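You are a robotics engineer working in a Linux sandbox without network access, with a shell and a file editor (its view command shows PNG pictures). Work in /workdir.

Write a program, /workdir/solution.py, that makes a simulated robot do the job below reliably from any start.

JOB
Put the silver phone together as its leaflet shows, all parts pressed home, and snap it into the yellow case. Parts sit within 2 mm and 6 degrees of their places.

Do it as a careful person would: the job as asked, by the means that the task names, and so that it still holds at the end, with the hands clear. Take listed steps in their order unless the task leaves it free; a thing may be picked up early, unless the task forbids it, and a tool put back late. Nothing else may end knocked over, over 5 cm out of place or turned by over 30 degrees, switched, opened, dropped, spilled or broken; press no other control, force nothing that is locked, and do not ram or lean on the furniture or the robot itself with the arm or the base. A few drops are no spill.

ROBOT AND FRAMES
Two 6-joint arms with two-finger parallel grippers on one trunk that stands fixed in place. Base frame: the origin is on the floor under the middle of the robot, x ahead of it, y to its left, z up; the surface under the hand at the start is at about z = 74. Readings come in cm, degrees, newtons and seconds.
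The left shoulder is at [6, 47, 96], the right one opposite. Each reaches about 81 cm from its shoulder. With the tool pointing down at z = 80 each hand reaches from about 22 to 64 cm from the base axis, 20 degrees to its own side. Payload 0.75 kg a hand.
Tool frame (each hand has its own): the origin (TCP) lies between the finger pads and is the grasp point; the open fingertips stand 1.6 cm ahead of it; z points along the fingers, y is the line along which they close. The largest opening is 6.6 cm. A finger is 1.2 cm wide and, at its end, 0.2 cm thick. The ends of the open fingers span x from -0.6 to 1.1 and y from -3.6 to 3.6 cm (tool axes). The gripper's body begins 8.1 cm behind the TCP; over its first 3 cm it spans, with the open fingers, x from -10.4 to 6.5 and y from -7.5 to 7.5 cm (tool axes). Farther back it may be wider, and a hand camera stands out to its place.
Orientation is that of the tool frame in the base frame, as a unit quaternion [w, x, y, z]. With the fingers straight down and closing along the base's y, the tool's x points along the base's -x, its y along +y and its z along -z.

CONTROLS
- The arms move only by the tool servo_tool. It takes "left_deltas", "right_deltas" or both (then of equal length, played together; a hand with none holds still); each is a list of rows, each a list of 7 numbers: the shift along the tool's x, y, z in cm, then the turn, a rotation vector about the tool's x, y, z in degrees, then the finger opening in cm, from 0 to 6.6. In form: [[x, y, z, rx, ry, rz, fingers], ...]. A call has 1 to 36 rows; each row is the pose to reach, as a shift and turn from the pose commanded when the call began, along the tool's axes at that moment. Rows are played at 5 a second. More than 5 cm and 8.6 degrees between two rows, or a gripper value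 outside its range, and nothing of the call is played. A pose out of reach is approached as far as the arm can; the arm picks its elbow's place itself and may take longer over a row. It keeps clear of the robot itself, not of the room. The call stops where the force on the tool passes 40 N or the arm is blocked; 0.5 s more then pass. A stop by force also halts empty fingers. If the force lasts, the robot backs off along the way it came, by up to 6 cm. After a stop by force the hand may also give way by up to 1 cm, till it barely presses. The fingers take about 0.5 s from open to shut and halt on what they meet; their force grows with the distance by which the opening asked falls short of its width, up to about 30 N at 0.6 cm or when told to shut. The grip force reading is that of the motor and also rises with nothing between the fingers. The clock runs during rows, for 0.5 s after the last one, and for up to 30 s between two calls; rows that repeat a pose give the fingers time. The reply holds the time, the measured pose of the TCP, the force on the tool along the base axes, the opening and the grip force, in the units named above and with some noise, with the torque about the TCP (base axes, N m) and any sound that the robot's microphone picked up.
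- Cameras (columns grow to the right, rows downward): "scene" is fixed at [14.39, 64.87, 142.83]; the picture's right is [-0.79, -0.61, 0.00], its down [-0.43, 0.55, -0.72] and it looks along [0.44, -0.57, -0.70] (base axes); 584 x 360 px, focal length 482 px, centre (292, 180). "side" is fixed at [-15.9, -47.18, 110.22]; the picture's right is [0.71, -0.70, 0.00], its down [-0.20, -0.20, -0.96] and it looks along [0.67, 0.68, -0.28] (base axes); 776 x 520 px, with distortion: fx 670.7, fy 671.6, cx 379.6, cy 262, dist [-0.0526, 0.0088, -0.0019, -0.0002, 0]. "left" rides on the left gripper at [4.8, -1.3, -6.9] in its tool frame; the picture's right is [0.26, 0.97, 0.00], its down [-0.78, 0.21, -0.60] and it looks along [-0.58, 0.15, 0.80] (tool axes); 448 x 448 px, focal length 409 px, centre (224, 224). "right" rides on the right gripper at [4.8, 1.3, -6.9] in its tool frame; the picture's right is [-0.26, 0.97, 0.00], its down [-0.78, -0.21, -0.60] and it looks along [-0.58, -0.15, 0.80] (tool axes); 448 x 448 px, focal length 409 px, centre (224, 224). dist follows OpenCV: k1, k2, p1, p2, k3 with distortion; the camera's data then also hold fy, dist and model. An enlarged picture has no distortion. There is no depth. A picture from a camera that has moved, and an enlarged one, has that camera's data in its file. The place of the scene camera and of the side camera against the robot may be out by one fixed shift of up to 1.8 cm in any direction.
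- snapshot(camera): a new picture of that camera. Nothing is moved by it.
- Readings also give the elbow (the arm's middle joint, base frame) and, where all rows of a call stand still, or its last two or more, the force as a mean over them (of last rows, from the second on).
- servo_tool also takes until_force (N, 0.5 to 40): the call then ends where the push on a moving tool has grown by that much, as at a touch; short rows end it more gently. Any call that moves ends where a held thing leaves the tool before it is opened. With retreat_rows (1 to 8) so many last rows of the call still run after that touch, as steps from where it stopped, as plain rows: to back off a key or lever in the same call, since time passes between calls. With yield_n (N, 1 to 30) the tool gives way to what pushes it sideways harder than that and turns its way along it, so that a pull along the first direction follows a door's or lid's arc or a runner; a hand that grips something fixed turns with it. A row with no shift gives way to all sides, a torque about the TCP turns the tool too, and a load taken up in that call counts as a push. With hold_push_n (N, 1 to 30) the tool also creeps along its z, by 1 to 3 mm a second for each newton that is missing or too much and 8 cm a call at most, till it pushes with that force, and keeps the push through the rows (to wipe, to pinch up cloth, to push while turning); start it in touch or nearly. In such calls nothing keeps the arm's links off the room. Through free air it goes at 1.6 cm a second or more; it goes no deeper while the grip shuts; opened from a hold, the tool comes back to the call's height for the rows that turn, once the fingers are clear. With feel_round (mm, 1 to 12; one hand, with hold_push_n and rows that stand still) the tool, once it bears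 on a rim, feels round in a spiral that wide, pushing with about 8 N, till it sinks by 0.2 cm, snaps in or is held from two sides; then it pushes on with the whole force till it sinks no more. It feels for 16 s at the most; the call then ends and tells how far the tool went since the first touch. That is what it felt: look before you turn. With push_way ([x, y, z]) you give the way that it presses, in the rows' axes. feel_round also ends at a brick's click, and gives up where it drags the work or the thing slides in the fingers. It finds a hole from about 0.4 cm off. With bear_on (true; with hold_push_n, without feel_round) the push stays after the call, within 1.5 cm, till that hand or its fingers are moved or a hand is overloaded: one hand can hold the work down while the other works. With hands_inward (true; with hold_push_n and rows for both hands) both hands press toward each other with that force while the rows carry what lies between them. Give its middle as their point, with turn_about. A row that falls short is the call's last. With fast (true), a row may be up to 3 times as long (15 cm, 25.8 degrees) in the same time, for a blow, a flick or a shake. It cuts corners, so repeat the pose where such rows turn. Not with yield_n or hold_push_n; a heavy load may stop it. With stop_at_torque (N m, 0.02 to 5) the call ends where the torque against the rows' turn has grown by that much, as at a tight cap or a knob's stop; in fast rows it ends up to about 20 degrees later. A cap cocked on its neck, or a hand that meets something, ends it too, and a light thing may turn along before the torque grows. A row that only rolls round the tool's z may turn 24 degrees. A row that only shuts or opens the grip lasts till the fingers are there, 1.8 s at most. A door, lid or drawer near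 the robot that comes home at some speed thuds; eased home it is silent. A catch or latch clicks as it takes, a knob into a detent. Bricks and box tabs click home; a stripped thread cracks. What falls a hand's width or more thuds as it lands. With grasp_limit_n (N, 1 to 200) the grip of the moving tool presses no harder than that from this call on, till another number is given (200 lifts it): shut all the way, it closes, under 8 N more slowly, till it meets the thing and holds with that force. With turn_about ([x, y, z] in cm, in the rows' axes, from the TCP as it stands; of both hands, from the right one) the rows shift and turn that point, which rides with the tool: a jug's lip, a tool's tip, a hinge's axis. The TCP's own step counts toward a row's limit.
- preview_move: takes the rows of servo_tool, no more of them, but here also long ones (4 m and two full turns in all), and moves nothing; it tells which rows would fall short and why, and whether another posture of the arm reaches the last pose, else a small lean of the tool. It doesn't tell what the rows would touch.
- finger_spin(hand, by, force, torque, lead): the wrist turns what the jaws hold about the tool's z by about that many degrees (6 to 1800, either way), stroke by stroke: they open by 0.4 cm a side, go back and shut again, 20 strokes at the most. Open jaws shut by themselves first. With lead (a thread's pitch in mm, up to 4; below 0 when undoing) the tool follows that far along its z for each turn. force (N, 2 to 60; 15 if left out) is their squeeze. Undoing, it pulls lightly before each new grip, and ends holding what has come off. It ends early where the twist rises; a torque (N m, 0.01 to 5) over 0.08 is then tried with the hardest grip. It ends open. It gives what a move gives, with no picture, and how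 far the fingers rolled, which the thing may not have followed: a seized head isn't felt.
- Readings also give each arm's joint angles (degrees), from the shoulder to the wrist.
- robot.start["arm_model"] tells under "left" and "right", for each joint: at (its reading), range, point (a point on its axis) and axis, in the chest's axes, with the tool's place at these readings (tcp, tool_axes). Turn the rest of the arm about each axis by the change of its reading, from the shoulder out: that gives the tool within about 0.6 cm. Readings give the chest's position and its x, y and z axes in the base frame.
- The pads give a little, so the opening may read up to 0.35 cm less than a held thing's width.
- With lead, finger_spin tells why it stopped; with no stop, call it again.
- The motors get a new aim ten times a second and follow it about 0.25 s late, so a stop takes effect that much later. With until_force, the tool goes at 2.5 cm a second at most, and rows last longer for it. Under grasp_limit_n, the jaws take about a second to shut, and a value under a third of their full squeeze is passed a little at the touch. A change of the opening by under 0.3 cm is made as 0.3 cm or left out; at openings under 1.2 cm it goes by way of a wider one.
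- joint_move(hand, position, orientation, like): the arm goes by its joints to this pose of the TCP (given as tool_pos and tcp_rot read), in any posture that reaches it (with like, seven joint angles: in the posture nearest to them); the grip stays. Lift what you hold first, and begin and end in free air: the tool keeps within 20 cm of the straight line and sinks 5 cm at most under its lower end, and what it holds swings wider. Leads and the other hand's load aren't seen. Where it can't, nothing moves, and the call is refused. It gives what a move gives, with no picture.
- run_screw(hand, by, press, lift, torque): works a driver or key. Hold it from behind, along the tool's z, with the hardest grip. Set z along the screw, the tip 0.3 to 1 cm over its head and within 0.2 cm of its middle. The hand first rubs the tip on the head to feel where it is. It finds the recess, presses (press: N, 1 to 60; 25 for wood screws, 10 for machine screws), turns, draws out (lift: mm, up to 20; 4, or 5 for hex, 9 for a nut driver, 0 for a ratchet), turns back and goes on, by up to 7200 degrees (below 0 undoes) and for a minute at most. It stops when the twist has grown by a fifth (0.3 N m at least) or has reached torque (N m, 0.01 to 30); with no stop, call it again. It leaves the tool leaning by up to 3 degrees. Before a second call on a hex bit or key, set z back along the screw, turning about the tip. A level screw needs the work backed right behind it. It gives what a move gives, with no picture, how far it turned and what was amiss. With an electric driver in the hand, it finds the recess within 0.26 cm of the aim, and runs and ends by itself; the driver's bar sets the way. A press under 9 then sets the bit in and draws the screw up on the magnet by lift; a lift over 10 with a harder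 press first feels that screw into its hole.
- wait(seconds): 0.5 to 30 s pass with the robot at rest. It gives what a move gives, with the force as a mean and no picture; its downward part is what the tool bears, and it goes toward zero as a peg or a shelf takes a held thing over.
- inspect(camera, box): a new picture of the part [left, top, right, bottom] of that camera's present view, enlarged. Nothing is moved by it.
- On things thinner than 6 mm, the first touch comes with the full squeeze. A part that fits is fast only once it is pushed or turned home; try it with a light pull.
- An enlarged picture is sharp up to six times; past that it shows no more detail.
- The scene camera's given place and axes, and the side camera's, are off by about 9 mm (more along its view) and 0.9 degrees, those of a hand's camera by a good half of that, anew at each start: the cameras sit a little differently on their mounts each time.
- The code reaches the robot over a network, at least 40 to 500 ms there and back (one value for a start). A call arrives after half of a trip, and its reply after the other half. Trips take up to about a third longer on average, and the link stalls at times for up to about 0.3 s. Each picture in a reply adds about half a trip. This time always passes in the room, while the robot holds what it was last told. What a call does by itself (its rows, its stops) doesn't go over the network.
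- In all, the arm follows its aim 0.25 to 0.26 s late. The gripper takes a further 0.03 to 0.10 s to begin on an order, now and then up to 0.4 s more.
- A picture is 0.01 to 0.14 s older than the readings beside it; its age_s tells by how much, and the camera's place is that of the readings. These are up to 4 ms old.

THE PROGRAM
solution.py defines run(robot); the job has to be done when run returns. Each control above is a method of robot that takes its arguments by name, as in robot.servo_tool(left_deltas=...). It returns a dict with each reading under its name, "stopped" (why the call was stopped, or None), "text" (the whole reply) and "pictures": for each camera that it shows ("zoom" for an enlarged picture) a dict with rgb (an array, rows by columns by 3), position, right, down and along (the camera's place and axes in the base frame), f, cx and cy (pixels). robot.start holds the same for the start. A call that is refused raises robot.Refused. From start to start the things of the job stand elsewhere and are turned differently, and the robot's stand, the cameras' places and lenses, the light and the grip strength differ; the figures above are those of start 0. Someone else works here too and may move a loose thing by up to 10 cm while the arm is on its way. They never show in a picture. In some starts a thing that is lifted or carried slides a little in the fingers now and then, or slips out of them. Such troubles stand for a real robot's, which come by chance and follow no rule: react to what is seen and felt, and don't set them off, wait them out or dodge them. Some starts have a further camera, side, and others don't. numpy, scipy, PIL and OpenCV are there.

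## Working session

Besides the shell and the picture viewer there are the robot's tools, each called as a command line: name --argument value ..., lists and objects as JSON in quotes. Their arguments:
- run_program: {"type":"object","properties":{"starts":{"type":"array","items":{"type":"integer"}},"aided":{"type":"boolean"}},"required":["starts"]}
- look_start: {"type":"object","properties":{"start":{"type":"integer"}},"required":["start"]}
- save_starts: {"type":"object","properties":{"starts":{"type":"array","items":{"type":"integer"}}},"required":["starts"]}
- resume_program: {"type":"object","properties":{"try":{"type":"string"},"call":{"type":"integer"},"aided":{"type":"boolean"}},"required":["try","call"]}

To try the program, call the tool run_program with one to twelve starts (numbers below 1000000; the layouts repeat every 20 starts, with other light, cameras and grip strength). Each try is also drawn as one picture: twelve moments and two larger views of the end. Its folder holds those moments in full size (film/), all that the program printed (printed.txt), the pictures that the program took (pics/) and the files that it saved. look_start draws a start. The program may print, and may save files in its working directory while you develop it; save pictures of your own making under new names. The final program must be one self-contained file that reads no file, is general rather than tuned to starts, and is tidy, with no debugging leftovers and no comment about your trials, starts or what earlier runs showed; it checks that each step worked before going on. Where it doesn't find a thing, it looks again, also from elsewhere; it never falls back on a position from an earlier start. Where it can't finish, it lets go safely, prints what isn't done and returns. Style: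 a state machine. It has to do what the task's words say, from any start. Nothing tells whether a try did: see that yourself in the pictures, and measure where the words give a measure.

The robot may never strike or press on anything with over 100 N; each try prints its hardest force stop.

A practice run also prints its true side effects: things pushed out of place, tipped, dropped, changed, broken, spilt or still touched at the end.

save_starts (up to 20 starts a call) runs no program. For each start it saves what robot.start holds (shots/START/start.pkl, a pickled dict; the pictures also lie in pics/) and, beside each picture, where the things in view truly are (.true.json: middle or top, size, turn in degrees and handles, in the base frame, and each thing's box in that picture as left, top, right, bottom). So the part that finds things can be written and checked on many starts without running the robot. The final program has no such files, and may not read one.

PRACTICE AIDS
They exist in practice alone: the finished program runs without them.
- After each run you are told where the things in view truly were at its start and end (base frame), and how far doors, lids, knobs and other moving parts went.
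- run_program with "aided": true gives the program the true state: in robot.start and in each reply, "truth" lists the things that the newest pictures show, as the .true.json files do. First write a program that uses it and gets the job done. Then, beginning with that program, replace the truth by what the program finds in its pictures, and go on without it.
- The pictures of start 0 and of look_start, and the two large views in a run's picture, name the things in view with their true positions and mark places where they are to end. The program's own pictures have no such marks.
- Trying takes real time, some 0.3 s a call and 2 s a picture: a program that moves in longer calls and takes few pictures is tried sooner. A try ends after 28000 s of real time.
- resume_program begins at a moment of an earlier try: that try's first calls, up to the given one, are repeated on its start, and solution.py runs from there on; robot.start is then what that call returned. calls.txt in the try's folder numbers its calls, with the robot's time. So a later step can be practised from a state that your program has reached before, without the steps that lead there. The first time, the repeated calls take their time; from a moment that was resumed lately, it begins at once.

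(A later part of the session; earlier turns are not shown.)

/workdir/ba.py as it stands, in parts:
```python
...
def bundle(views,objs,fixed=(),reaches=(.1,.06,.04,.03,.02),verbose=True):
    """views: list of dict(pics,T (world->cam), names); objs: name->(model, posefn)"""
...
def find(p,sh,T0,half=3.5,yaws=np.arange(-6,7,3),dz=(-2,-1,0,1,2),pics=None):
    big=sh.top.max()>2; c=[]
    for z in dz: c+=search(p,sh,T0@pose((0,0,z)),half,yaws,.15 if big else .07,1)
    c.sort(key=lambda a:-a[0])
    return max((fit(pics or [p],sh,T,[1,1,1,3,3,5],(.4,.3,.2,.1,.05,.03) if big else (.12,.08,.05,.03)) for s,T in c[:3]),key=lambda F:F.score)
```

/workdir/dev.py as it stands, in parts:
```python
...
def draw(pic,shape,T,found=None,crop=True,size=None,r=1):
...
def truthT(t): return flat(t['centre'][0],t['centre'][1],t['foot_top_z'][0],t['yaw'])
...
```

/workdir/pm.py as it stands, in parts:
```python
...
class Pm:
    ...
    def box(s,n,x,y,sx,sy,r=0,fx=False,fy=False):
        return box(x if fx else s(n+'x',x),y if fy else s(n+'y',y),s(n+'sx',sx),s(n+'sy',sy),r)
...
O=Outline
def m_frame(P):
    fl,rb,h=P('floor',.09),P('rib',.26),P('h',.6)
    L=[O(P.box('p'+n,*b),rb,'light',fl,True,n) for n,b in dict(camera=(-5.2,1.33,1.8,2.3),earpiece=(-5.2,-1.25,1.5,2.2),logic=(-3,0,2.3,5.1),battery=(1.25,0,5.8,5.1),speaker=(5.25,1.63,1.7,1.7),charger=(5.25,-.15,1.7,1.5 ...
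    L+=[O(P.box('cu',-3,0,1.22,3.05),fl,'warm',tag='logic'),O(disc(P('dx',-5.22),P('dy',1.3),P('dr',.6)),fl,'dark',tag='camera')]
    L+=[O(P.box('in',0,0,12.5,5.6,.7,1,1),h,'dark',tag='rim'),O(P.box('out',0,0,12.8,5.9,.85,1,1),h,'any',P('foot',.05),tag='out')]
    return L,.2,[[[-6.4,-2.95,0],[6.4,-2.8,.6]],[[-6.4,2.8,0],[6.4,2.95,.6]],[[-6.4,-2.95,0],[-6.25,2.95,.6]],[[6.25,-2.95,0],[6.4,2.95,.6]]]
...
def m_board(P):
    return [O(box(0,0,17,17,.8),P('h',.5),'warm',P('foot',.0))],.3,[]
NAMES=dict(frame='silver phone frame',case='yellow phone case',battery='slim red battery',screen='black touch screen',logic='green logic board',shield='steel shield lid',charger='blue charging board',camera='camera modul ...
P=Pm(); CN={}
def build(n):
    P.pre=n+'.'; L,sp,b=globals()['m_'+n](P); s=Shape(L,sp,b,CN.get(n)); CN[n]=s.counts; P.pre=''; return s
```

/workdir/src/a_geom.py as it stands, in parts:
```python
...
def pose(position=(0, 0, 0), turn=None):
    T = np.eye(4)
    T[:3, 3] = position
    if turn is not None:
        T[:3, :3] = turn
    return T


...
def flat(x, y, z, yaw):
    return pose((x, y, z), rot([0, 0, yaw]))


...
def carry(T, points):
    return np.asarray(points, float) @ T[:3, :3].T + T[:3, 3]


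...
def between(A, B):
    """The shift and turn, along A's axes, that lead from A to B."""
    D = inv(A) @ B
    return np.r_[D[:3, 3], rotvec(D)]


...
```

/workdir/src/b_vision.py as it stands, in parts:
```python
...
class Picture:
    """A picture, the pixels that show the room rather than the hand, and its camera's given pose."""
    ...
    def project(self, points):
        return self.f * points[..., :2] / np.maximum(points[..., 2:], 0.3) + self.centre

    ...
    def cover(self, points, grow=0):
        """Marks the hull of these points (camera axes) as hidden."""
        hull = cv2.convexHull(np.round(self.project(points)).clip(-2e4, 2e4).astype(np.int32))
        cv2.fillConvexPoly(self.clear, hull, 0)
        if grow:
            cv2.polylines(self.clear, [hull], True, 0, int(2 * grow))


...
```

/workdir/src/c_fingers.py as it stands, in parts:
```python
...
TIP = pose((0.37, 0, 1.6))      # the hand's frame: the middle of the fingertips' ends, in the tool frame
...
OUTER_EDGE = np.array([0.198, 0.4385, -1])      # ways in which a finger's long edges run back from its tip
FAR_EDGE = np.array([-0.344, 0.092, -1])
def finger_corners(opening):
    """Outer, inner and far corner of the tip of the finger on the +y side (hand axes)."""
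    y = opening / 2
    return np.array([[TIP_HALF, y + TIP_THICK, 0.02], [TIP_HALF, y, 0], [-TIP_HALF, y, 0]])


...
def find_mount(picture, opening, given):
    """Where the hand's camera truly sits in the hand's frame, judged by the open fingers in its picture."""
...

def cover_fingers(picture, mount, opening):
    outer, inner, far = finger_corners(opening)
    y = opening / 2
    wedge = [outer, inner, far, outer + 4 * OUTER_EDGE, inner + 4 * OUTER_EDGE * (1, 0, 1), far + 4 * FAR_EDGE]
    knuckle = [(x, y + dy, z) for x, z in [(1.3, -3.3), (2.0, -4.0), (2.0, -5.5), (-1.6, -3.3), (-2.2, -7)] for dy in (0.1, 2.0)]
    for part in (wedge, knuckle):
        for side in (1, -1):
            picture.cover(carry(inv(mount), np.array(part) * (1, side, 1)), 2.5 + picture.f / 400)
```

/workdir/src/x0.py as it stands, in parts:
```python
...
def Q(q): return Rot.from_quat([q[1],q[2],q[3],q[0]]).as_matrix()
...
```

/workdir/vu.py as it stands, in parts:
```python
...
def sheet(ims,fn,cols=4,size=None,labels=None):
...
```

```bash
cd /workdir; python3 - <<'E'
s=open('src/c_fingers.py').read()
s=s[:s.index('def cover_fingers')]+'''def cover_fingers(picture, mount, opening):
    outer, inner, far = finger_corners(opening)
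    y = opening / 2
    wedge = [outer, inner, far, outer + 5.3 * OUTER_EDGE, (1.6, y + 0.3, -5.3), far + 5.3 * FAR_EDGE]
    knuckle = [(x, y + dy, z) for x, dy, z in [(1.85, 0.45, -5.6), (1.6, 2.7, -5.1), (1.9, 0.45, -7.3), (1.9, 2.9, -7.3),
                                               (-2.4, 0.4, -5.3), (-2.6, 0.4, -7.5), (-2.6, 2.9, -7.5)]]
    for part in (wedge, knuckle):
        for side in (1, -1):
            picture.cover(carry(inv(mount), np.array(part) * (1, side, 1)), 2.5 + picture.f / 400)
'''
open('src/c_fingers.py','w').write(s)
E
cat > t8.py <<'E'
from ba import *
o=pickle.load(open('runs/007_start12/out.pkl','rb'))
P.v.update(pickle.load(open('pv.pkl','rb')))
def toolT(r,s): return pose(r[s+'_tool_pos'],Q(r[s+'_tcp_rot']))@TIP
M={}
for s in ('left','right'):
    p=Picture(o['start']['pictures'][s]); M[s]=inv(find_mount(p,6.61,inv(toolT(o['start'],s))@p.given).T)
TR={t['name']:t for t in o['truth']}
B=sorted([t for t in o['truth'] if t['name']=='square parts board'],key=lambda t:-t['centre'][1])
def obj(n,m,t,z,anchor=False):
    def f():
        P.pre='@'+n+'.'; 
        r=flat(P('x',t['centre'][0]),P('y',t['centre'][1]),P('z',z) if z>74 else z,100*P('yaw',t['yaw']/100)); P.pre=''; return r
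    return (m,f)
objs={n:obj(n,n,TR[NAMES[n]],TR[NAMES[n]]['foot_top_z'][0]) for n in NAMES}
objs['lb']=obj('lb','board',B[0],74); objs['rb']=obj('rb','board',B[1],74)
views=[];ims=[]
for k,v in enumerate(o['views']):
    pics=[Picture(q) for q in v['pics']]
    for p in pics: cover_fingers(p,M[v['side']],6.61)
    names=list(v['T']); n=max(names,key=lambda n:v['T'][n][1]+(n in('frame','logic','screen'))*.25)
    T=v['T'][n][0]@inv(objs[n][1]()); names+=['lb'] if k<12 else ['rb']
    if k<6 or k>=12:
        F=fit(pics,build('board'),T@objs[names[-1]][1](),[1,1,1,2,2,2],(.5,.4,.2,.1,.05)); T=F.T@inv(objs[names[-1]][1]())
    if k>=12: names+=['frame']
    views.append(dict(pics=pics,T=T,names=names))
fixed=['@lb.x','@lb.y','@lb.yaw','board.foot']
bundle(views,objs,fixed+[k for k in P.v if k[0]!='@'],reaches=(.4,.3,.2,.1),verbose=False)
bundle(views,objs,fixed+['@%s.z'%n for n in ()],reaches=(.1,.06,.04,.03,.025,.02))
pickle.dump((P.v,[v['T'] for v in views],M),open('pv2.pkl','wb'))
for v in views[::2]:
    p=v['pics'][0]; im=None
    for n in v['names']:
        q=Picture(dict(o['views'][0]['pics'][0],rgb=p.rgb if im is None else im)); im=draw(q,build(objs[n][0]),v['T']@objs[n][1](),None,False,r=.5)
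    ims.append(im)
sheet(ims,'v/a.png',5,size=360)
E
time python3 t8.py
```

```text
rms 0.16584326185628578 inl 0.8967394869776291

frame: floor=-0.019 rib=0.211 h=0.509 pcamerax=-5.223 pcameray=1.242 pcamerasx=1.776 pcamerasy=2.275 pearpiecex=-5.221 pearpiecey=-1.255 pearpiecesx=1.477 pearpiecesy=2.179 plogicx=-2.974 plogicy=-0.007 plogicsx=2.275 plogicsy=5.074 pbatteryx=1.218 pbatteryy=-0.006 pbatterysx=5.771 pbatterysy=5.074 pspeakerx=5.113 pspeakery=1.524 pspeakersx=1.681 pspeakersy=1.713 pchargerx=5.115 pchargery=-0.233 pchargersx=1.681 pchargersy=1.538 pmotorx=5.117 pmotory=-1.762 pmotorsx=1.685 pmotorsy=1.236 cux=-2.976 cuy=-0.002 cusx=1.203 cusy=3.001 dx=-5.223 dy=1.244 dr=0.600 insx=12.267? insy=5.535 outsx=12.595? outsy=5.700 foot=-0.345 
case: outsx=13.251? outsy=6.356? h=0.713? foot=0.040? holex=-5.157? holey=1.208? holesx=1.705? holesy=1.739? floor=0.092? 
battery: h=0.309 outsx=5.599 outsy=4.974 foot=-0.044 yx=2.303 ysx=0.791 ysy=4.797 kx=2.370 ky=-1.207 ksx=0.384 ksy=1.081 
screen: h=0.259? outsx=12.609 outsy=5.735 foot=0.131? tx=-5.813 ty2=-1.128 ty=-2.584 tx2=-4.329 slotx=-5.984 slotsx=0.218 slotsy=1.340? 
logic: h=0.033 canx=0.000 cany=1.552 cansx=1.813 cansy=1.512 chipx=-0.393 chipy=-0.096 chipsx=0.887 chipsy=1.297 goldx=0.600 goldy=-0.096 goldsx=0.421 goldsy=1.320 cux=0.101 cuy=-1.946 cusx=1.324 cusy=0.823 zcan=0.233 zchip=0.234 zgold=0.232 zcu=0.222 outsx=2.198 outsy=4.995 
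shield: h=0.139 goldx=-0.448 goldsx=0.293 goldsy=0.902 canx=0.365 cansx=0.875 cansy=0.888 zgold=0.239 zcan=0.403 outsx=1.852 outsy=1.663 
charger: h=0.050 goldx=-0.442 goldsx=0.319 goldsy=0.929 canx=0.355 cansx=0.857 cansy=0.880 zgold=0.163 zcan=0.339 outsx=1.595 outsy=1.454 
camera: h=0.351 kx=0.598 ksx=0.301 ksy=0.994 outsx=1.690 outsy=2.187 orx=0.379 orsx=0.862 orsy=0.909 zor=0.378 zk=0.378 
earpiece: h=0.290 outsx=1.401 outsy=2.100 gsx=0.614 gsy=1.412 zg=0.326 ksx=0.304 ksy=1.103 
speaker: h=0.327 outsx=1.595 outsy=1.636 r1=0.614 zg=0.360 r2=0.316 
motor: h=0.301 outsx=1.597 outsy=1.166 wsx=1.013 wsy=0.617 zg=0.323 
@logic: x=34.847 y=23.272 z=75.257 yaw=-1.110 
board: h=0.335 
@frame: x=32.854 y=7.388? yaw=-0.914 
@screen: x=40.384? y=-14.984? z=75.178? yaw=-1.110 
@rb: x=37.058? y=-13.908? yaw=-1.080 
@case: x=44.685? y=6.748? yaw=-0.852 
@battery: x=24.409? y=14.769 yaw=-1.427 
@shield: x=38.122 y=27.910 z=75.196 yaw=-0.969 
@charger: x=34.016? y=-7.137? z=75.260 yaw=-1.000 
@camera: x=39.533 y=32.716 z=75.259 yaw=-1.200 
@earpiece: x=31.136 y=35.940 z=75.276 yaw=-0.210 
@speaker: x=32.320? y=-12.356? z=75.273 yaw=-1.200 
@motor: x=30.625? y=-17.574? z=75.272 yaw=-0.280 
real	0m17.334s
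user	0m19.754s
sys	0m1.643s
```

View /workdir/v/a.png

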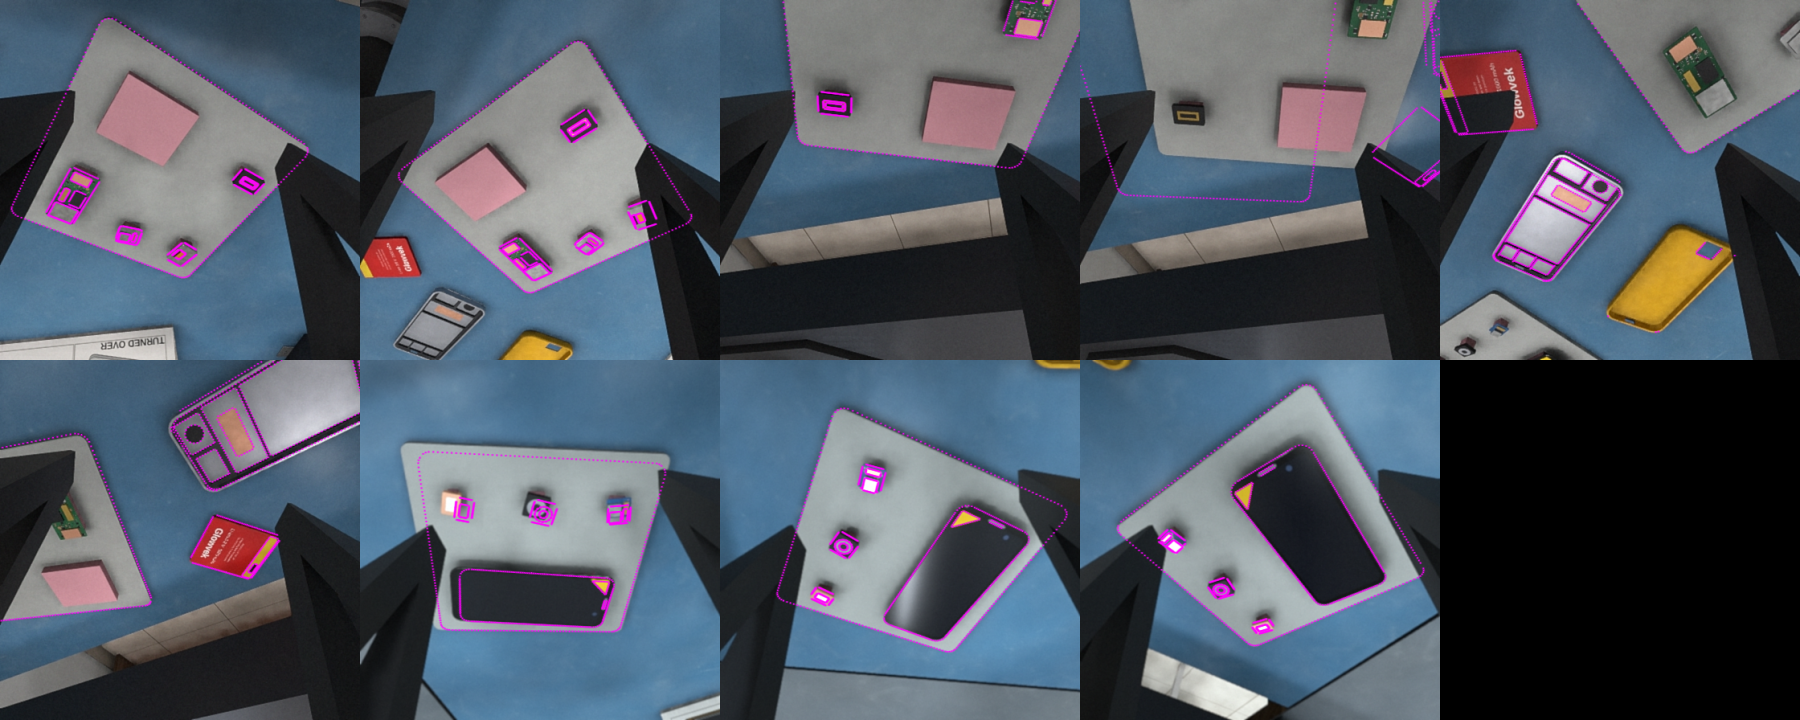

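```bash
cd /workdir; python3 - <<'E'
s=open('pm.py').read()
s=s.replace("O(P.box('out',0,0,12.8,5.9,.85,1,1),h,'any',P('foot',.05),tag='out')","O(P.box('out',0,0,12.6,5.85,.85,1,1),P('h2',.6),'warm',tag='out')")
s=s.replace("P('h',.5),'warm',P('foot',.0))","P('h',.5),'light')")
open('pm.py','w').write(s)
s=open('t8.py').read()
s=s.replace("'pv.pkl','rb')))","'pv.pkl','rb')))\nfor k in P.v:\n    if k.startswith('frame.') and k[-1] in 'xyr' and k!='frame.floor': P.v[k]*=.985\nP.v['frame.outsy']=5.84")
s=s.replace("fixed=['@lb.x','@lb.y','@lb.yaw','board.foot']","fixed=['@lb.x','@lb.y','@lb.yaw']")
s=s.replace("bundle(views,objs,fixed+['@%s.z'%n for n in ()]","""good=[]
for k,v in enumerate(views):
    sc={n:fit(v['pics'],build(objs[n][0]),v['T']@objs[n][1](),[1e-3]*6,(.03,)) for n in v['names']}
    v['names']=[n for n in sc if sc[n].score>.55 and sc[n].seen>.25]
    if len(v['names'])>1: good.append(v)
print(len(good)); views=good
o5=pickle.load(open('runs/006_start5/out.pkl','rb')); M5={}
for s in ('left','right'):
    q=o5[(s,6.6)]; p=Picture(q); M5[s]=inv(find_mount(p,6.61,inv(pose(q['tp'],q['tR'])@TIP)@p.given).T)
for n,full in NAMES.items():
    for k in range(4):
        q=o5[(full,k) if n!='case' else ('silver phone frame',k)]; p=Picture(q); cover_fingers(p,M5[q['side']],6.61)
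        F=find(p,build(n),inv(p.given)@truthT(o5['T'][full]))
        if F.score>.7: views.append(dict(pics=[p],T=F.T@inv(objs[n][1]()),names=[n]))
print(len(views))
bundle(views,objs,fixed""")
s=s[:s.index("for v in views[::2]")]
open('t8.py','w').write(s)
E
python3 t8.py
cat > t9.py <<'E'
from ba import *
o=pickle.load(open('runs/007_start12/out.pkl','rb'))
def toolT(r,s): return pose(r[s+'_tool_pos'],Q(r[s+'_tcp_rot']))
L=o['log']; T0=toolT(L[0]['r'],'right'); c=np.zeros(6)
np.set_printoptions(linewidth=200,suppress=True)
for ax in (0,2,3,5):
    print('axis',ax)
    E=[e for e in L if e['tag']==ax]; c=np.cumsum([e['cmd'][ax] for e in E]); d=np.array([between(T0,toolT(e['r'],'right')) for e in E])
    print('cmd',c[1::2].round(2)); print('got',d[1::2,ax].round(2)); print('off',np.abs(np.delete(d[:,:3],ax,1) if ax<3 else d[:,:3]).max(0).round(2))
    print('F',np.array([e['r']['right_wrist_force'] for e in E])[3::8].tolist())
print([round(b['r']['clock']-a['r']['clock'],1) for a,b in zip(L[:10],L[1:11])])
E
python3 t9.py
```

```text
axis 0
cmd [ 0.3  0.6  0.9  1.2  1.5  1.8  1.5  1.2  0.9  0.6  0.3 -0.  -0.3 -0.6 -0.9 -1.2 -1.5 -1.8 -1.5 -1.2 -0.9 -0.6 -0.3  0. ]
got [-0.02  0.09  0.5   0.94  1.27  1.55  1.57  1.15  0.73  0.51  0.19 -0.06 -0.3  -0.41 -0.77 -0.96 -1.25 -1.46 -1.5  -1.05 -0.8  -0.36 -0.03  0.25]
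off [0.22 1.82]
F [[3.6, 4.6, 1.3], [7.5, 11.4, -0.2], [-6.5, -10.6, -1.2], [-7.5, -11.3, -1.1], [-8.5, -14.6, -1.0], [8.1, 13.1, -0.5]]
axis 2
cmd [ 0.3  0.6  0.9  1.2  1.5  1.8  1.5  1.2  0.9  0.6  0.3 -0.  -0.3 -0.6 -0.9 -1.2 -1.5 -1.8 -1.5 -1.2 -0.9 -0.6 -0.3  0. ]
got [ 0.88  0.91  1.03  1.1   1.33  1.41  1.55  1.55  1.54  1.47  1.4   1.32  1.12  0.98  0.8   0.62  0.37  0.18 -0.03 -0.04 -0.06 -0.08  0.19  0.37]
off [0.46 1.79]
F [[3.5, 5.1, 2.5], [2.7, 2.1, 3.6], [-1.7, -2.6, -2.2], [-3.5, -3.4, -3.4], [-1.8, -2.0, -3.8], [4.8, 5.9, 1.2]]
axis 3
cmd [ 1.  2.  3.  4.  5.  6.  5.  4.  3.  2.  1.  0. -1. -2. -3. -4. -5. -6. -5. -4. -3. -2. -1.  0.]
got [ 0.67  1.74  2.88  3.9   4.83  5.49  5.28  4.42  3.08  2.26  1.19  0.42 -0.91 -1.69 -3.17 -3.93 -4.81 -5.74 -5.11 -4.19 -3.21 -2.34 -1.42 -0.55]
off [0.26 1.84 0.8 ]
F [[-2.0, -4.1, -1.0], [-0.6, -1.2, 0.2], [0.7, 1.8, 1.0], [3.4, 5.5, 0.2], [4.4, 5.9, 1.9], [0.7, 1.2, 0.6]]
axis 5
cmd [ 1.  2.  3.  4.  5.  6.  5.  4.  3.  2.  1.  0. -1. -2. -3. -4. -5. -6. -5. -4. -3. -2. -1.  0.]
got [ 0.15  1.28  2.26  3.39  4.26  5.39  4.88  3.9   2.92  1.79  0.92 -0.1  -1.13 -2.   -3.18 -4.05 -5.33 -6.1  -5.59 -4.67 -3.79 -2.67 -1.64 -0.62]
off [0.08 1.71 0.51]
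F [[-0.8, -2.3, 0.2], [-4.4, -6.6, -0.4], [1.2, 2.4, 1.7], [-1.1, -2.1, -0.3], [-3.6, -4.7, -0.6], [0.4, 2.7, 0.7]]
[2.8, 1.0, 1.0, 1.0, 2.8, 1.1, 1.0, 0.9, 2.8, 1.0]bash:  1794 Killed                     python3 t8.py
```

```bash
cd /workdir; cat > t9.py <<'E'
from ba import *
o=pickle.load(open('runs/007_start12/out.pkl','rb'))
def toolT(r,s): return pose(r[s+'_tool_pos'],Q(r[s+'_tcp_rot']))
L=o['log']; T0=toolT(L[0]['r'],'right'); c=np.zeros(6)
np.set_printoptions(linewidth=200,suppress=True)
for e in L[:42]:
    c+=e['cmd']
    print(c[:3].round(2),between(T0,toolT(e['r'],'right')).round(2),e['r']['right_wrist_force'],e['r']['right_joint angles'],e.get('r2') and (np.array(e['r2'])-e['r']['right_tool_pos']).round(2))
E
python3 t9.py | cut -c1-170
```

```text
[0. 0. 0.] [0. 0. 0. 0. 0. 0.] [-4.7, -8.5, 0.1] [57.4, 39.0, 0.0, 64.6, -0.5, 75.5, 8.1] [0.01 0.03 0.01]
[0.15 0.   0.  ] [-0.01  0.01 -0.03 -0.06 -0.15  0.  ] [-6.0, -8.8, 0.4] [57.4, 39.1, 0.0, 64.5, -0.5, 75.5, 8.1] None
[0.3 0.  0. ] [-0.02  0.02 -0.04 -0.06 -0.15  0.  ] [-4.3, -7.9, -0.2] [57.4, 39.1, 0.0, 64.4, -0.5, 75.5, 8.1] None
[0.45 0.   0.  ] [-0.04  0.02 -0.03 -0.06 -0.15  0.  ] [2.3, 4.4, 2.1] [57.5, 39.1, 0.0, 64.4, -0.5, 75.4, 8.1] None
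[0.6 0.  0. ] [ 0.09  0.04  0.16 -0.05  0.1  -0.1 ] [3.6, 4.6, 1.3] [57.5, 39.1, 0.0, 64.8, -0.5, 75.3, 8.1] [-0.05 -0.06 -0.15]
[0.75 0.   0.  ] [ 0.33  0.05  0.59  0.06  0.41 -0.11] [4.0, 6.6, 1.6] [57.5, 39.1, 0.0, 65.6, -0.5, 74.8, 8.1] None
[0.9 0.  0. ] [ 0.5   0.04  0.79  0.07  0.66 -0.11] [5.6, 8.1, 1.0] [57.6, 39.1, 0.0, 66.1, -0.5, 74.6, 8.1] None
[1.05 0.   0.  ] [ 0.7   0.02  1.11  0.18  0.97 -0.11] [6.1, 8.9, 1.0] [57.6, 39.1, 0.0, 66.7, -0.5, 74.3, 8.1] None
[1.2 0.  0. ] [ 0.94  0.02  1.4   0.25  1.38 -0.11] [7.2, 11.5, -0.9] [57.6, 39.1, 0.0, 67.5, -0.5, 74.0, 8.1] [-0.02 -0.02  0.  ]
[1.35 0.   0.  ] [ 1.15 -0.02  1.6   0.26  1.63 -0.11] [7.3, 10.5, -1.3] [57.6, 39.0, 0.0, 67.9, -0.5, 73.9, 8.1] None
[1.5 0.  0. ] [ 1.27  0.01  1.66  0.26  1.63 -0.11] [7.4, 11.4, -0.3] [57.6, 38.8, 0.0, 68.4, -0.5, 73.7, 8.1] None
[1.65 0.   0.  ] [ 1.39 -0.02  1.65  0.26  1.63 -0.11] [7.2, 11.8, -0.5] [57.6, 38.5, 0.0, 68.8, -0.5, 73.5, 8.1] None
[1.8 0.  0. ] [ 1.55  0.    1.7   0.26  1.63 -0.11] [7.5, 11.4, -0.2] [57.7, 38.2, 0.0, 69.6, -0.5, 73.0, 8.1] [-0.02 -0.02  0.02]
[1.65 0.   0.  ] [ 1.57  0.02  1.67  0.26  1.63 -0.26] [0.6, 1.7, -2.3] [57.7, 38.1, 0.0, 69.7, -0.5, 73.0, 8.1] None
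[1.5 0.  0. ] [ 1.57  0.02  1.6   0.26  1.63 -0.26] [-2.8, -3.9, -4.4] [57.7, 38.0, 0.0, 69.6, -0.5, 73.0, 8.1] None
[1.35 0.   0.  ] [ 1.32  0.07  1.28  0.19  1.22 -0.26] [-1.7, -4.9, -2.7] [57.7, 38.0, 0.0, 69.0, -0.5, 73.3, 8.1] None
[1.2 0.  0. ] [ 1.15  0.07  1.03  0.23  0.86 -0.26] [-4.2, -6.1, -2.1] [57.7, 38.0, 0.0, 68.5, -0.5, 73.5, 8.1] [0.03 0.08 0.11]
[1.05 0.   0.  ] [ 0.91  0.1   0.64  0.12  0.56 -0.26] [-4.7, -7.4, -2.3] [57.7, 38.0, 0.0, 67.8, -0.5, 73.9, 8.1] None
[0.9 0.  0. ] [ 0.73  0.14  0.41  0.11  0.3  -0.26] [-5.2, -9.4, -1.4] [57.7, 38.0, 0.0, 67.2, -0.5, 74.1, 8.1] None
[0.75 0.   0.  ] [ 0.55  0.16  0.14 -0.   -0.   -0.26] [-5.8, -9.1, -1.7] [57.7, 38.1, 0.0, 66.7, -0.5, 74.4, 8.1] None
[0.6 0.  0. ] [ 0.51  0.17  0.11 -0.06 -0.15 -0.26] [-6.5, -10.6, -1.2] [57.7, 38.1, 0.0, 66.6, -0.5, 74.4, 8.1] [0.06 0.07 0.04]
[0.45 0.   0.  ] [ 0.26  0.17  0.06 -0.06 -0.15 -0.26] [-6.5, -10.0, -0.8] [57.7, 38.5, 0.0, 65.7, -0.5, 74.8, 8.1] None
[0.3 0.  0. ] [ 0.19  0.19  0.04 -0.06 -0.15 -0.26] [-6.8, -10.4, -0.5] [57.7, 38.7, 0.0, 65.3, -0.5, 75.0, 8.1] None
[0.15 0.   0.  ] [ 0.05  0.22  0.03 -0.06 -0.15 -0.1 ] [-6.4, -10.0, -1.4] [57.7, 39.0, 0.0, 64.7, -0.5, 75.3, 8.1] None
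[-0.  0.  0.] [-0.06  0.17 -0.01  0.05 -0.1  -0.1 ] [-7.3, -10.1, -1.6] [57.6, 39.2, 0.0, 64.3, -0.5, 75.5, 8.1] [0.03 0.03 0.02]
[-0.15  0.    0.  ] [-0.23  0.2   0.04  0.05 -0.1  -0.1 ] [-6.3, -10.1, -1.4] [57.6, 39.7, 0.0, 63.5, -0.5, 75.8, 8.1] None
[-0.3  0.   0. ] [-0.3   0.2   0.02  0.05 -0.1  -0.1 ] [-7.2, -10.5, -0.7] [57.6, 39.8, 0.0, 63.3, -0.5, 75.9, 8.1] None
[-0.45  0.    0.  ] [-0.32  0.2   0.02  0.05 -0.1  -0.1 ] [-6.7, -11.0, -1.1] [57.6, 39.8, 0.0, 63.2, -0.5, 76.0, 8.1] None
[-0.6  0.   0. ] [-0.41  0.15  0.03  0.05 -0.1  -0.1 ] [-7.5, -11.3, -1.1] [57.6, 40.1, 0.0, 62.8, -0.5, 76.2, 8.0] [0.03 0.03 0.02]
[-0.75  0.    0.  ] [-0.62  0.19  0.08  0.05 -0.1  -0.1 ] [-7.5, -11.7, -1.9] [57.5, 40.5, 0.0, 62.1, -0.5, 76.4, 8.0] None
[-0.9  0.   0. ] [-0.77  0.18  0.01  0.05 -0.1  -0.1 ] [-7.0, -11.0, -1.1] [57.5, 40.9, 0.0, 61.3, -0.5, 76.8, 8.0] None
[-1.05  0.    0.  ] [-0.83  0.18  0.02  0.05 -0.1  -0.1 ] [-7.5, -10.6, -2.1] [57.5, 41.0, 0.0, 61.0, -0.5, 77.0, 8.0] None
[-1.2  0.   0. ] [-0.96  0.16  0.02  0.05 -0.1  -0.1 ] [-8.1, -11.6, -1.8] [57.5, 41.3, 0.0, 60.4, -0.5, 77.2, 7.9] [0.04 0.02 0.03]
[-1.35  0.    0.  ] [-1.15  0.17 -0.01  0.05 -0.1  -0.1 ] [-7.1, -11.1, -1.2] [57.5, 41.8, 0.0, 59.5, -0.5, 77.7, 7.9] None
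[-1.5  0.   0. ] [-1.25  0.17  0.01  0.1   0.05 -0.36] [-7.8, -12.4, -0.6] [57.4, 42.2, 0.0, 58.9, -0.5, 78.1, 7.7] None
[-1.65  0.    0.  ] [-1.36  0.13  0.03 -0.   -0.   -0.46] [-7.4, -13.4, -1.5] [57.4, 42.4, 0.0, 58.4, -0.5, 78.3, 7.5] None
[-1.8  0.   0. ] [-1.46  0.11  0.03  0.1   0.05 -0.62] [-8.5, -14.6, -1.0] [57.4, 42.7, 0.0, 57.9, -0.5, 78.5, 7.4] [0.03 0.02 0.  ]
[-1.65  0.    0.  ] [-1.49  0.1   0.04  0.1   0.05 -0.62] [-4.0, -7.1, 1.2] [57.3, 42.8, 0.0, 57.8, -0.5, 78.6, 7.3] None
[-1.5  0.   0. ] [-1.5   0.1   0.06  0.1   0.05 -0.62] [2.6, 3.6, 3.5] [57.3, 42.8, 0.0, 57.8, -0.5, 78.5, 7.3] None
[-1.35  0.    0.  ] [-1.34  0.07  0.46  0.11  0.3  -0.36] [4.9, 6.3, 2.3] [57.3, 42.8, 0.0, 58.6, -0.5, 78.0, 7.6] None
[-1.2  0.   0. ] [-1.05  0.02  0.89  0.13  0.82 -0.36] [5.3, 7.8, 0.8] [57.3, 42.8, 0.0, 59.5, -0.5, 77.7, 7.7] [-0.02 -0.02 -0.03]
[-1.05  0.    0.  ] [-0.92  0.05  1.06  0.18  0.97 -0.36] [6.5, 8.9, 0.8] [57.4, 42.7, 0.0, 59.9, -0.5, 77.5, 7.7] None
```

```bash
cd /workdir; python3 - <<'E'
s=open('t8.py').read()
s=s.replace("        if F.score>.7: views.append(","""        px=p.project(carry(F.T,build(n).top)); lo=np.maximum(px.min(0)-20,0).astype(int); hi=(px.max(0)+20).astype(int)
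        p.rgb=p.rgb[lo[1]:hi[1],lo[0]:hi[0]].copy(); p.clear=p.clear[lo[1]:hi[1],lo[0]:hi[0]].copy(); p.centre=p.centre-lo; p.blurs={}
        if F.score>.7: views.append(""")
s=s.replace("o5=pickle","del o\nfor v in views:\n    for p in v['pics']: p.blurs={}\no5=pickle").replace("print(len(views))\n","print(len(views)); del o5\n")
open('t8.py','w').write(s)
E
python3 t8.py
```

```text
15
59
rms 0.16087756284675425 inl 0.9329506846494389

frame: floor=0.107? rib=0.337? h=0.626? pcamerax=-5.226 pcameray=1.252 pcamerasx=1.768 pcamerasy=2.271 pearpiecex=-5.225 pearpiecey=-1.248 pearpiecesx=1.467 pearpiecesy=2.170 plogicx=-2.976 plogicy=0.002 plogicsx=2.267 plogicsy=5.069 pbatteryx=1.218 pbatteryy=0.001 pbatterysx=5.762 pbatterysy=5.068 pspeakerx=5.116 pspeakery=1.530 pspeakersx=1.667 pspeakersy=1.708 pchargerx=5.114 pchargery=-0.231 pchargersx=1.664 pchargersy=1.526 pmotorx=5.115 pmotory=-1.761 pmotorsx=1.664 pmotorsy=1.224 cux=-2.976 cuy=0.003 cusx=1.206 cusy=3.008 dx=-5.225 dy=1.252 dr=0.606 insx=12.301 insy=5.553 outsx=12.617 outsy=5.891 foot=0.026? 
case: outsx=13.229? outsy=6.408? h=0.799? foot=0.082? holex=-5.147? holey=1.184? holesx=1.757 holesy=1.809? floor=0.187? 
battery: h=0.413? outsx=5.690 outsy=4.992 foot=0.056? yx=2.353 ysx=0.812 ysy=4.804 kx=2.405 ky=-1.207 ksx=0.379 ksy=1.087 
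screen: h=0.305? outsx=12.638 outsy=5.744 foot=0.144? tx=-5.829 ty2=-1.158 ty=-2.594 tx2=-4.331 slotx=-6.003 slotsx=0.213 slotsy=1.340? 
logic: h=0.037 canx=-0.001 cany=1.555 cansx=1.815 cansy=1.512 chipx=-0.403 chipy=-0.095 chipsx=0.903 chipsy=1.295 goldx=0.601 goldy=-0.097 goldsx=0.418 goldsy=1.315 cux=0.101 cuy=-1.951 cusx=1.324 cusy=0.817 zcan=0.234 zchip=0.240 zgold=0.237 zcu=0.228 outsx=2.202 outsy=5.004 
shield: h=0.056 goldx=-0.468 goldsx=0.296 goldsy=0.900 canx=0.348 cansx=0.875 cansy=0.890 zgold=0.160 zcan=0.325 outsx=1.893 outsy=1.668 
charger: h=0.046 goldx=-0.451 goldsx=0.310 goldsy=0.920 canx=0.351 cansx=0.860 cansy=0.893 zgold=0.172 zcan=0.346 outsx=1.605 outsy=1.459 
camera: h=0.351 kx=0.600 ksx=0.302 ksy=0.996 outsx=1.694 outsy=2.192 orx=0.381 orsx=0.865 orsy=0.905 zor=0.380 zk=0.381 
earpiece: h=0.291 outsx=1.404 outsy=2.105 gsx=0.614 gsy=1.414 zg=0.326 ksx=0.305 ksy=1.106 
speaker: h=0.328 outsx=1.601 outsy=1.643 r1=0.614 zg=0.361 r2=0.319 
motor: h=0.305 outsx=1.603 outsy=1.166 wsx=1.018 wsy=0.617 zg=0.326 
@logic: x=34.857 y=23.259 z=75.379? yaw=-1.110 
board: h=0.473? 
@frame: x=32.868 y=7.358 yaw=-0.913 
@screen: x=40.403? y=-14.993? z=75.263? yaw=-1.110 
@rb: x=37.066? y=-13.913? yaw=-1.080 
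frame: h2=0.627? 
@case: x=44.755? y=6.688? yaw=-0.853 
@battery: x=24.417 y=14.772 yaw=-1.427 
@shield: x=38.138 y=27.888 z=75.395? yaw=-0.970 
@charger: x=34.006? y=-7.127? z=75.377? yaw=-1.000 
@camera: x=39.556 y=32.722 z=75.379? yaw=-1.201 
@earpiece: x=31.143 y=35.957 z=75.406? yaw=-0.210 
@speaker: x=32.305? y=-12.363? z=75.386? yaw=-1.200 
@motor: x=30.604? y=-17.600? z=75.380? yaw=-0.281 
```

```bash
cd /workdir && ls -la && ls runs && wc -l src/*.py *.py
```

```text
total 140
drwxr-xr-x  9 agent agent  4096 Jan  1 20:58 .
drwxr-xr-x 22 root  root   4096 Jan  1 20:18 ..
drwxr-xr-x  2 agent agent  4096 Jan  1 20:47 __pycache__
-rw-r--r--  1 agent agent  3011 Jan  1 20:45 ba.py
-rw-r--r--  1 agent agent   363 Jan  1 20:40 cen.py
-rw-r--r--  1 agent agent  1641 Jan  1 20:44 dev.py
drwxr-xr-x  2 agent agent  4096 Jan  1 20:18 pics
-rw-r--r--  1 agent agent  4105 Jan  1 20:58 pm.py
-rw-r--r--  1 agent agent  4939 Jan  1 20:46 pv.pkl
-rw-r--r--  1 agent agent 16972 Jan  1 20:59 pv2.pkl
drwxr-xr-x  8 agent agent  4096 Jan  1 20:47 runs
drwxr-xr-x 22 agent agent  4096 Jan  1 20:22 shots
-rw-r--r--  1 agent agent   545 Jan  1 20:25 show_truth.py
-rw-r--r--  1 agent agent  4129 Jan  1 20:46 solution.py
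drwxr-xr-x  2 agent agent  4096 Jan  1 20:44 src
drwxr-xr-x  3 agent agent  4096 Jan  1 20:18 start0
-rw-r--r--  1 agent agent   485 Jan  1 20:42 t1.py
-rw-r--r--  1 agent agent  1171 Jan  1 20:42 t2.py
-rw-r--r--  1 agent agent   663 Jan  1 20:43 t3.py
-rw-r--r--  1 agent agent   693 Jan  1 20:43 t4.py
-rw-r--r--  1 agent agent  3608 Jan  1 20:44 t5.py
-rw-r--r--  1 agent agent   732 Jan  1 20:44 t6.py
-rw-r--r--  1 agent agent   967 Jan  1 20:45 t7.py
-rw-r--r--  1 agent agent  2861 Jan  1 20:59 t8.py
-rw-r--r--  1 agent agent   468 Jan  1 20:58 t9.py
drwxr-xr-x  2 agent agent  4096 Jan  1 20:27 v
-rw-r--r--  1 agent agent   684 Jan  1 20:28 vu.py
002_start1
003_start0
004_start0
005_start5
006_start5
007_start12
   64 src/a_geom.py
  256 src/b_vision.py
   61 src/c_fingers.py
   35 src/x0.py
   47 ba.py
    1 cen.py
   27 dev.py
   51 pm.py
   12 show_truth.py
   73 solution.py
   10 t1.py
   13 t2.py
   11 t3.py
   14 t4.py
   52 t5.py
   14 t6.py
   19 t7.py
   53 t8.py
    8 t9.py
   12 vu.py
  833 total
```

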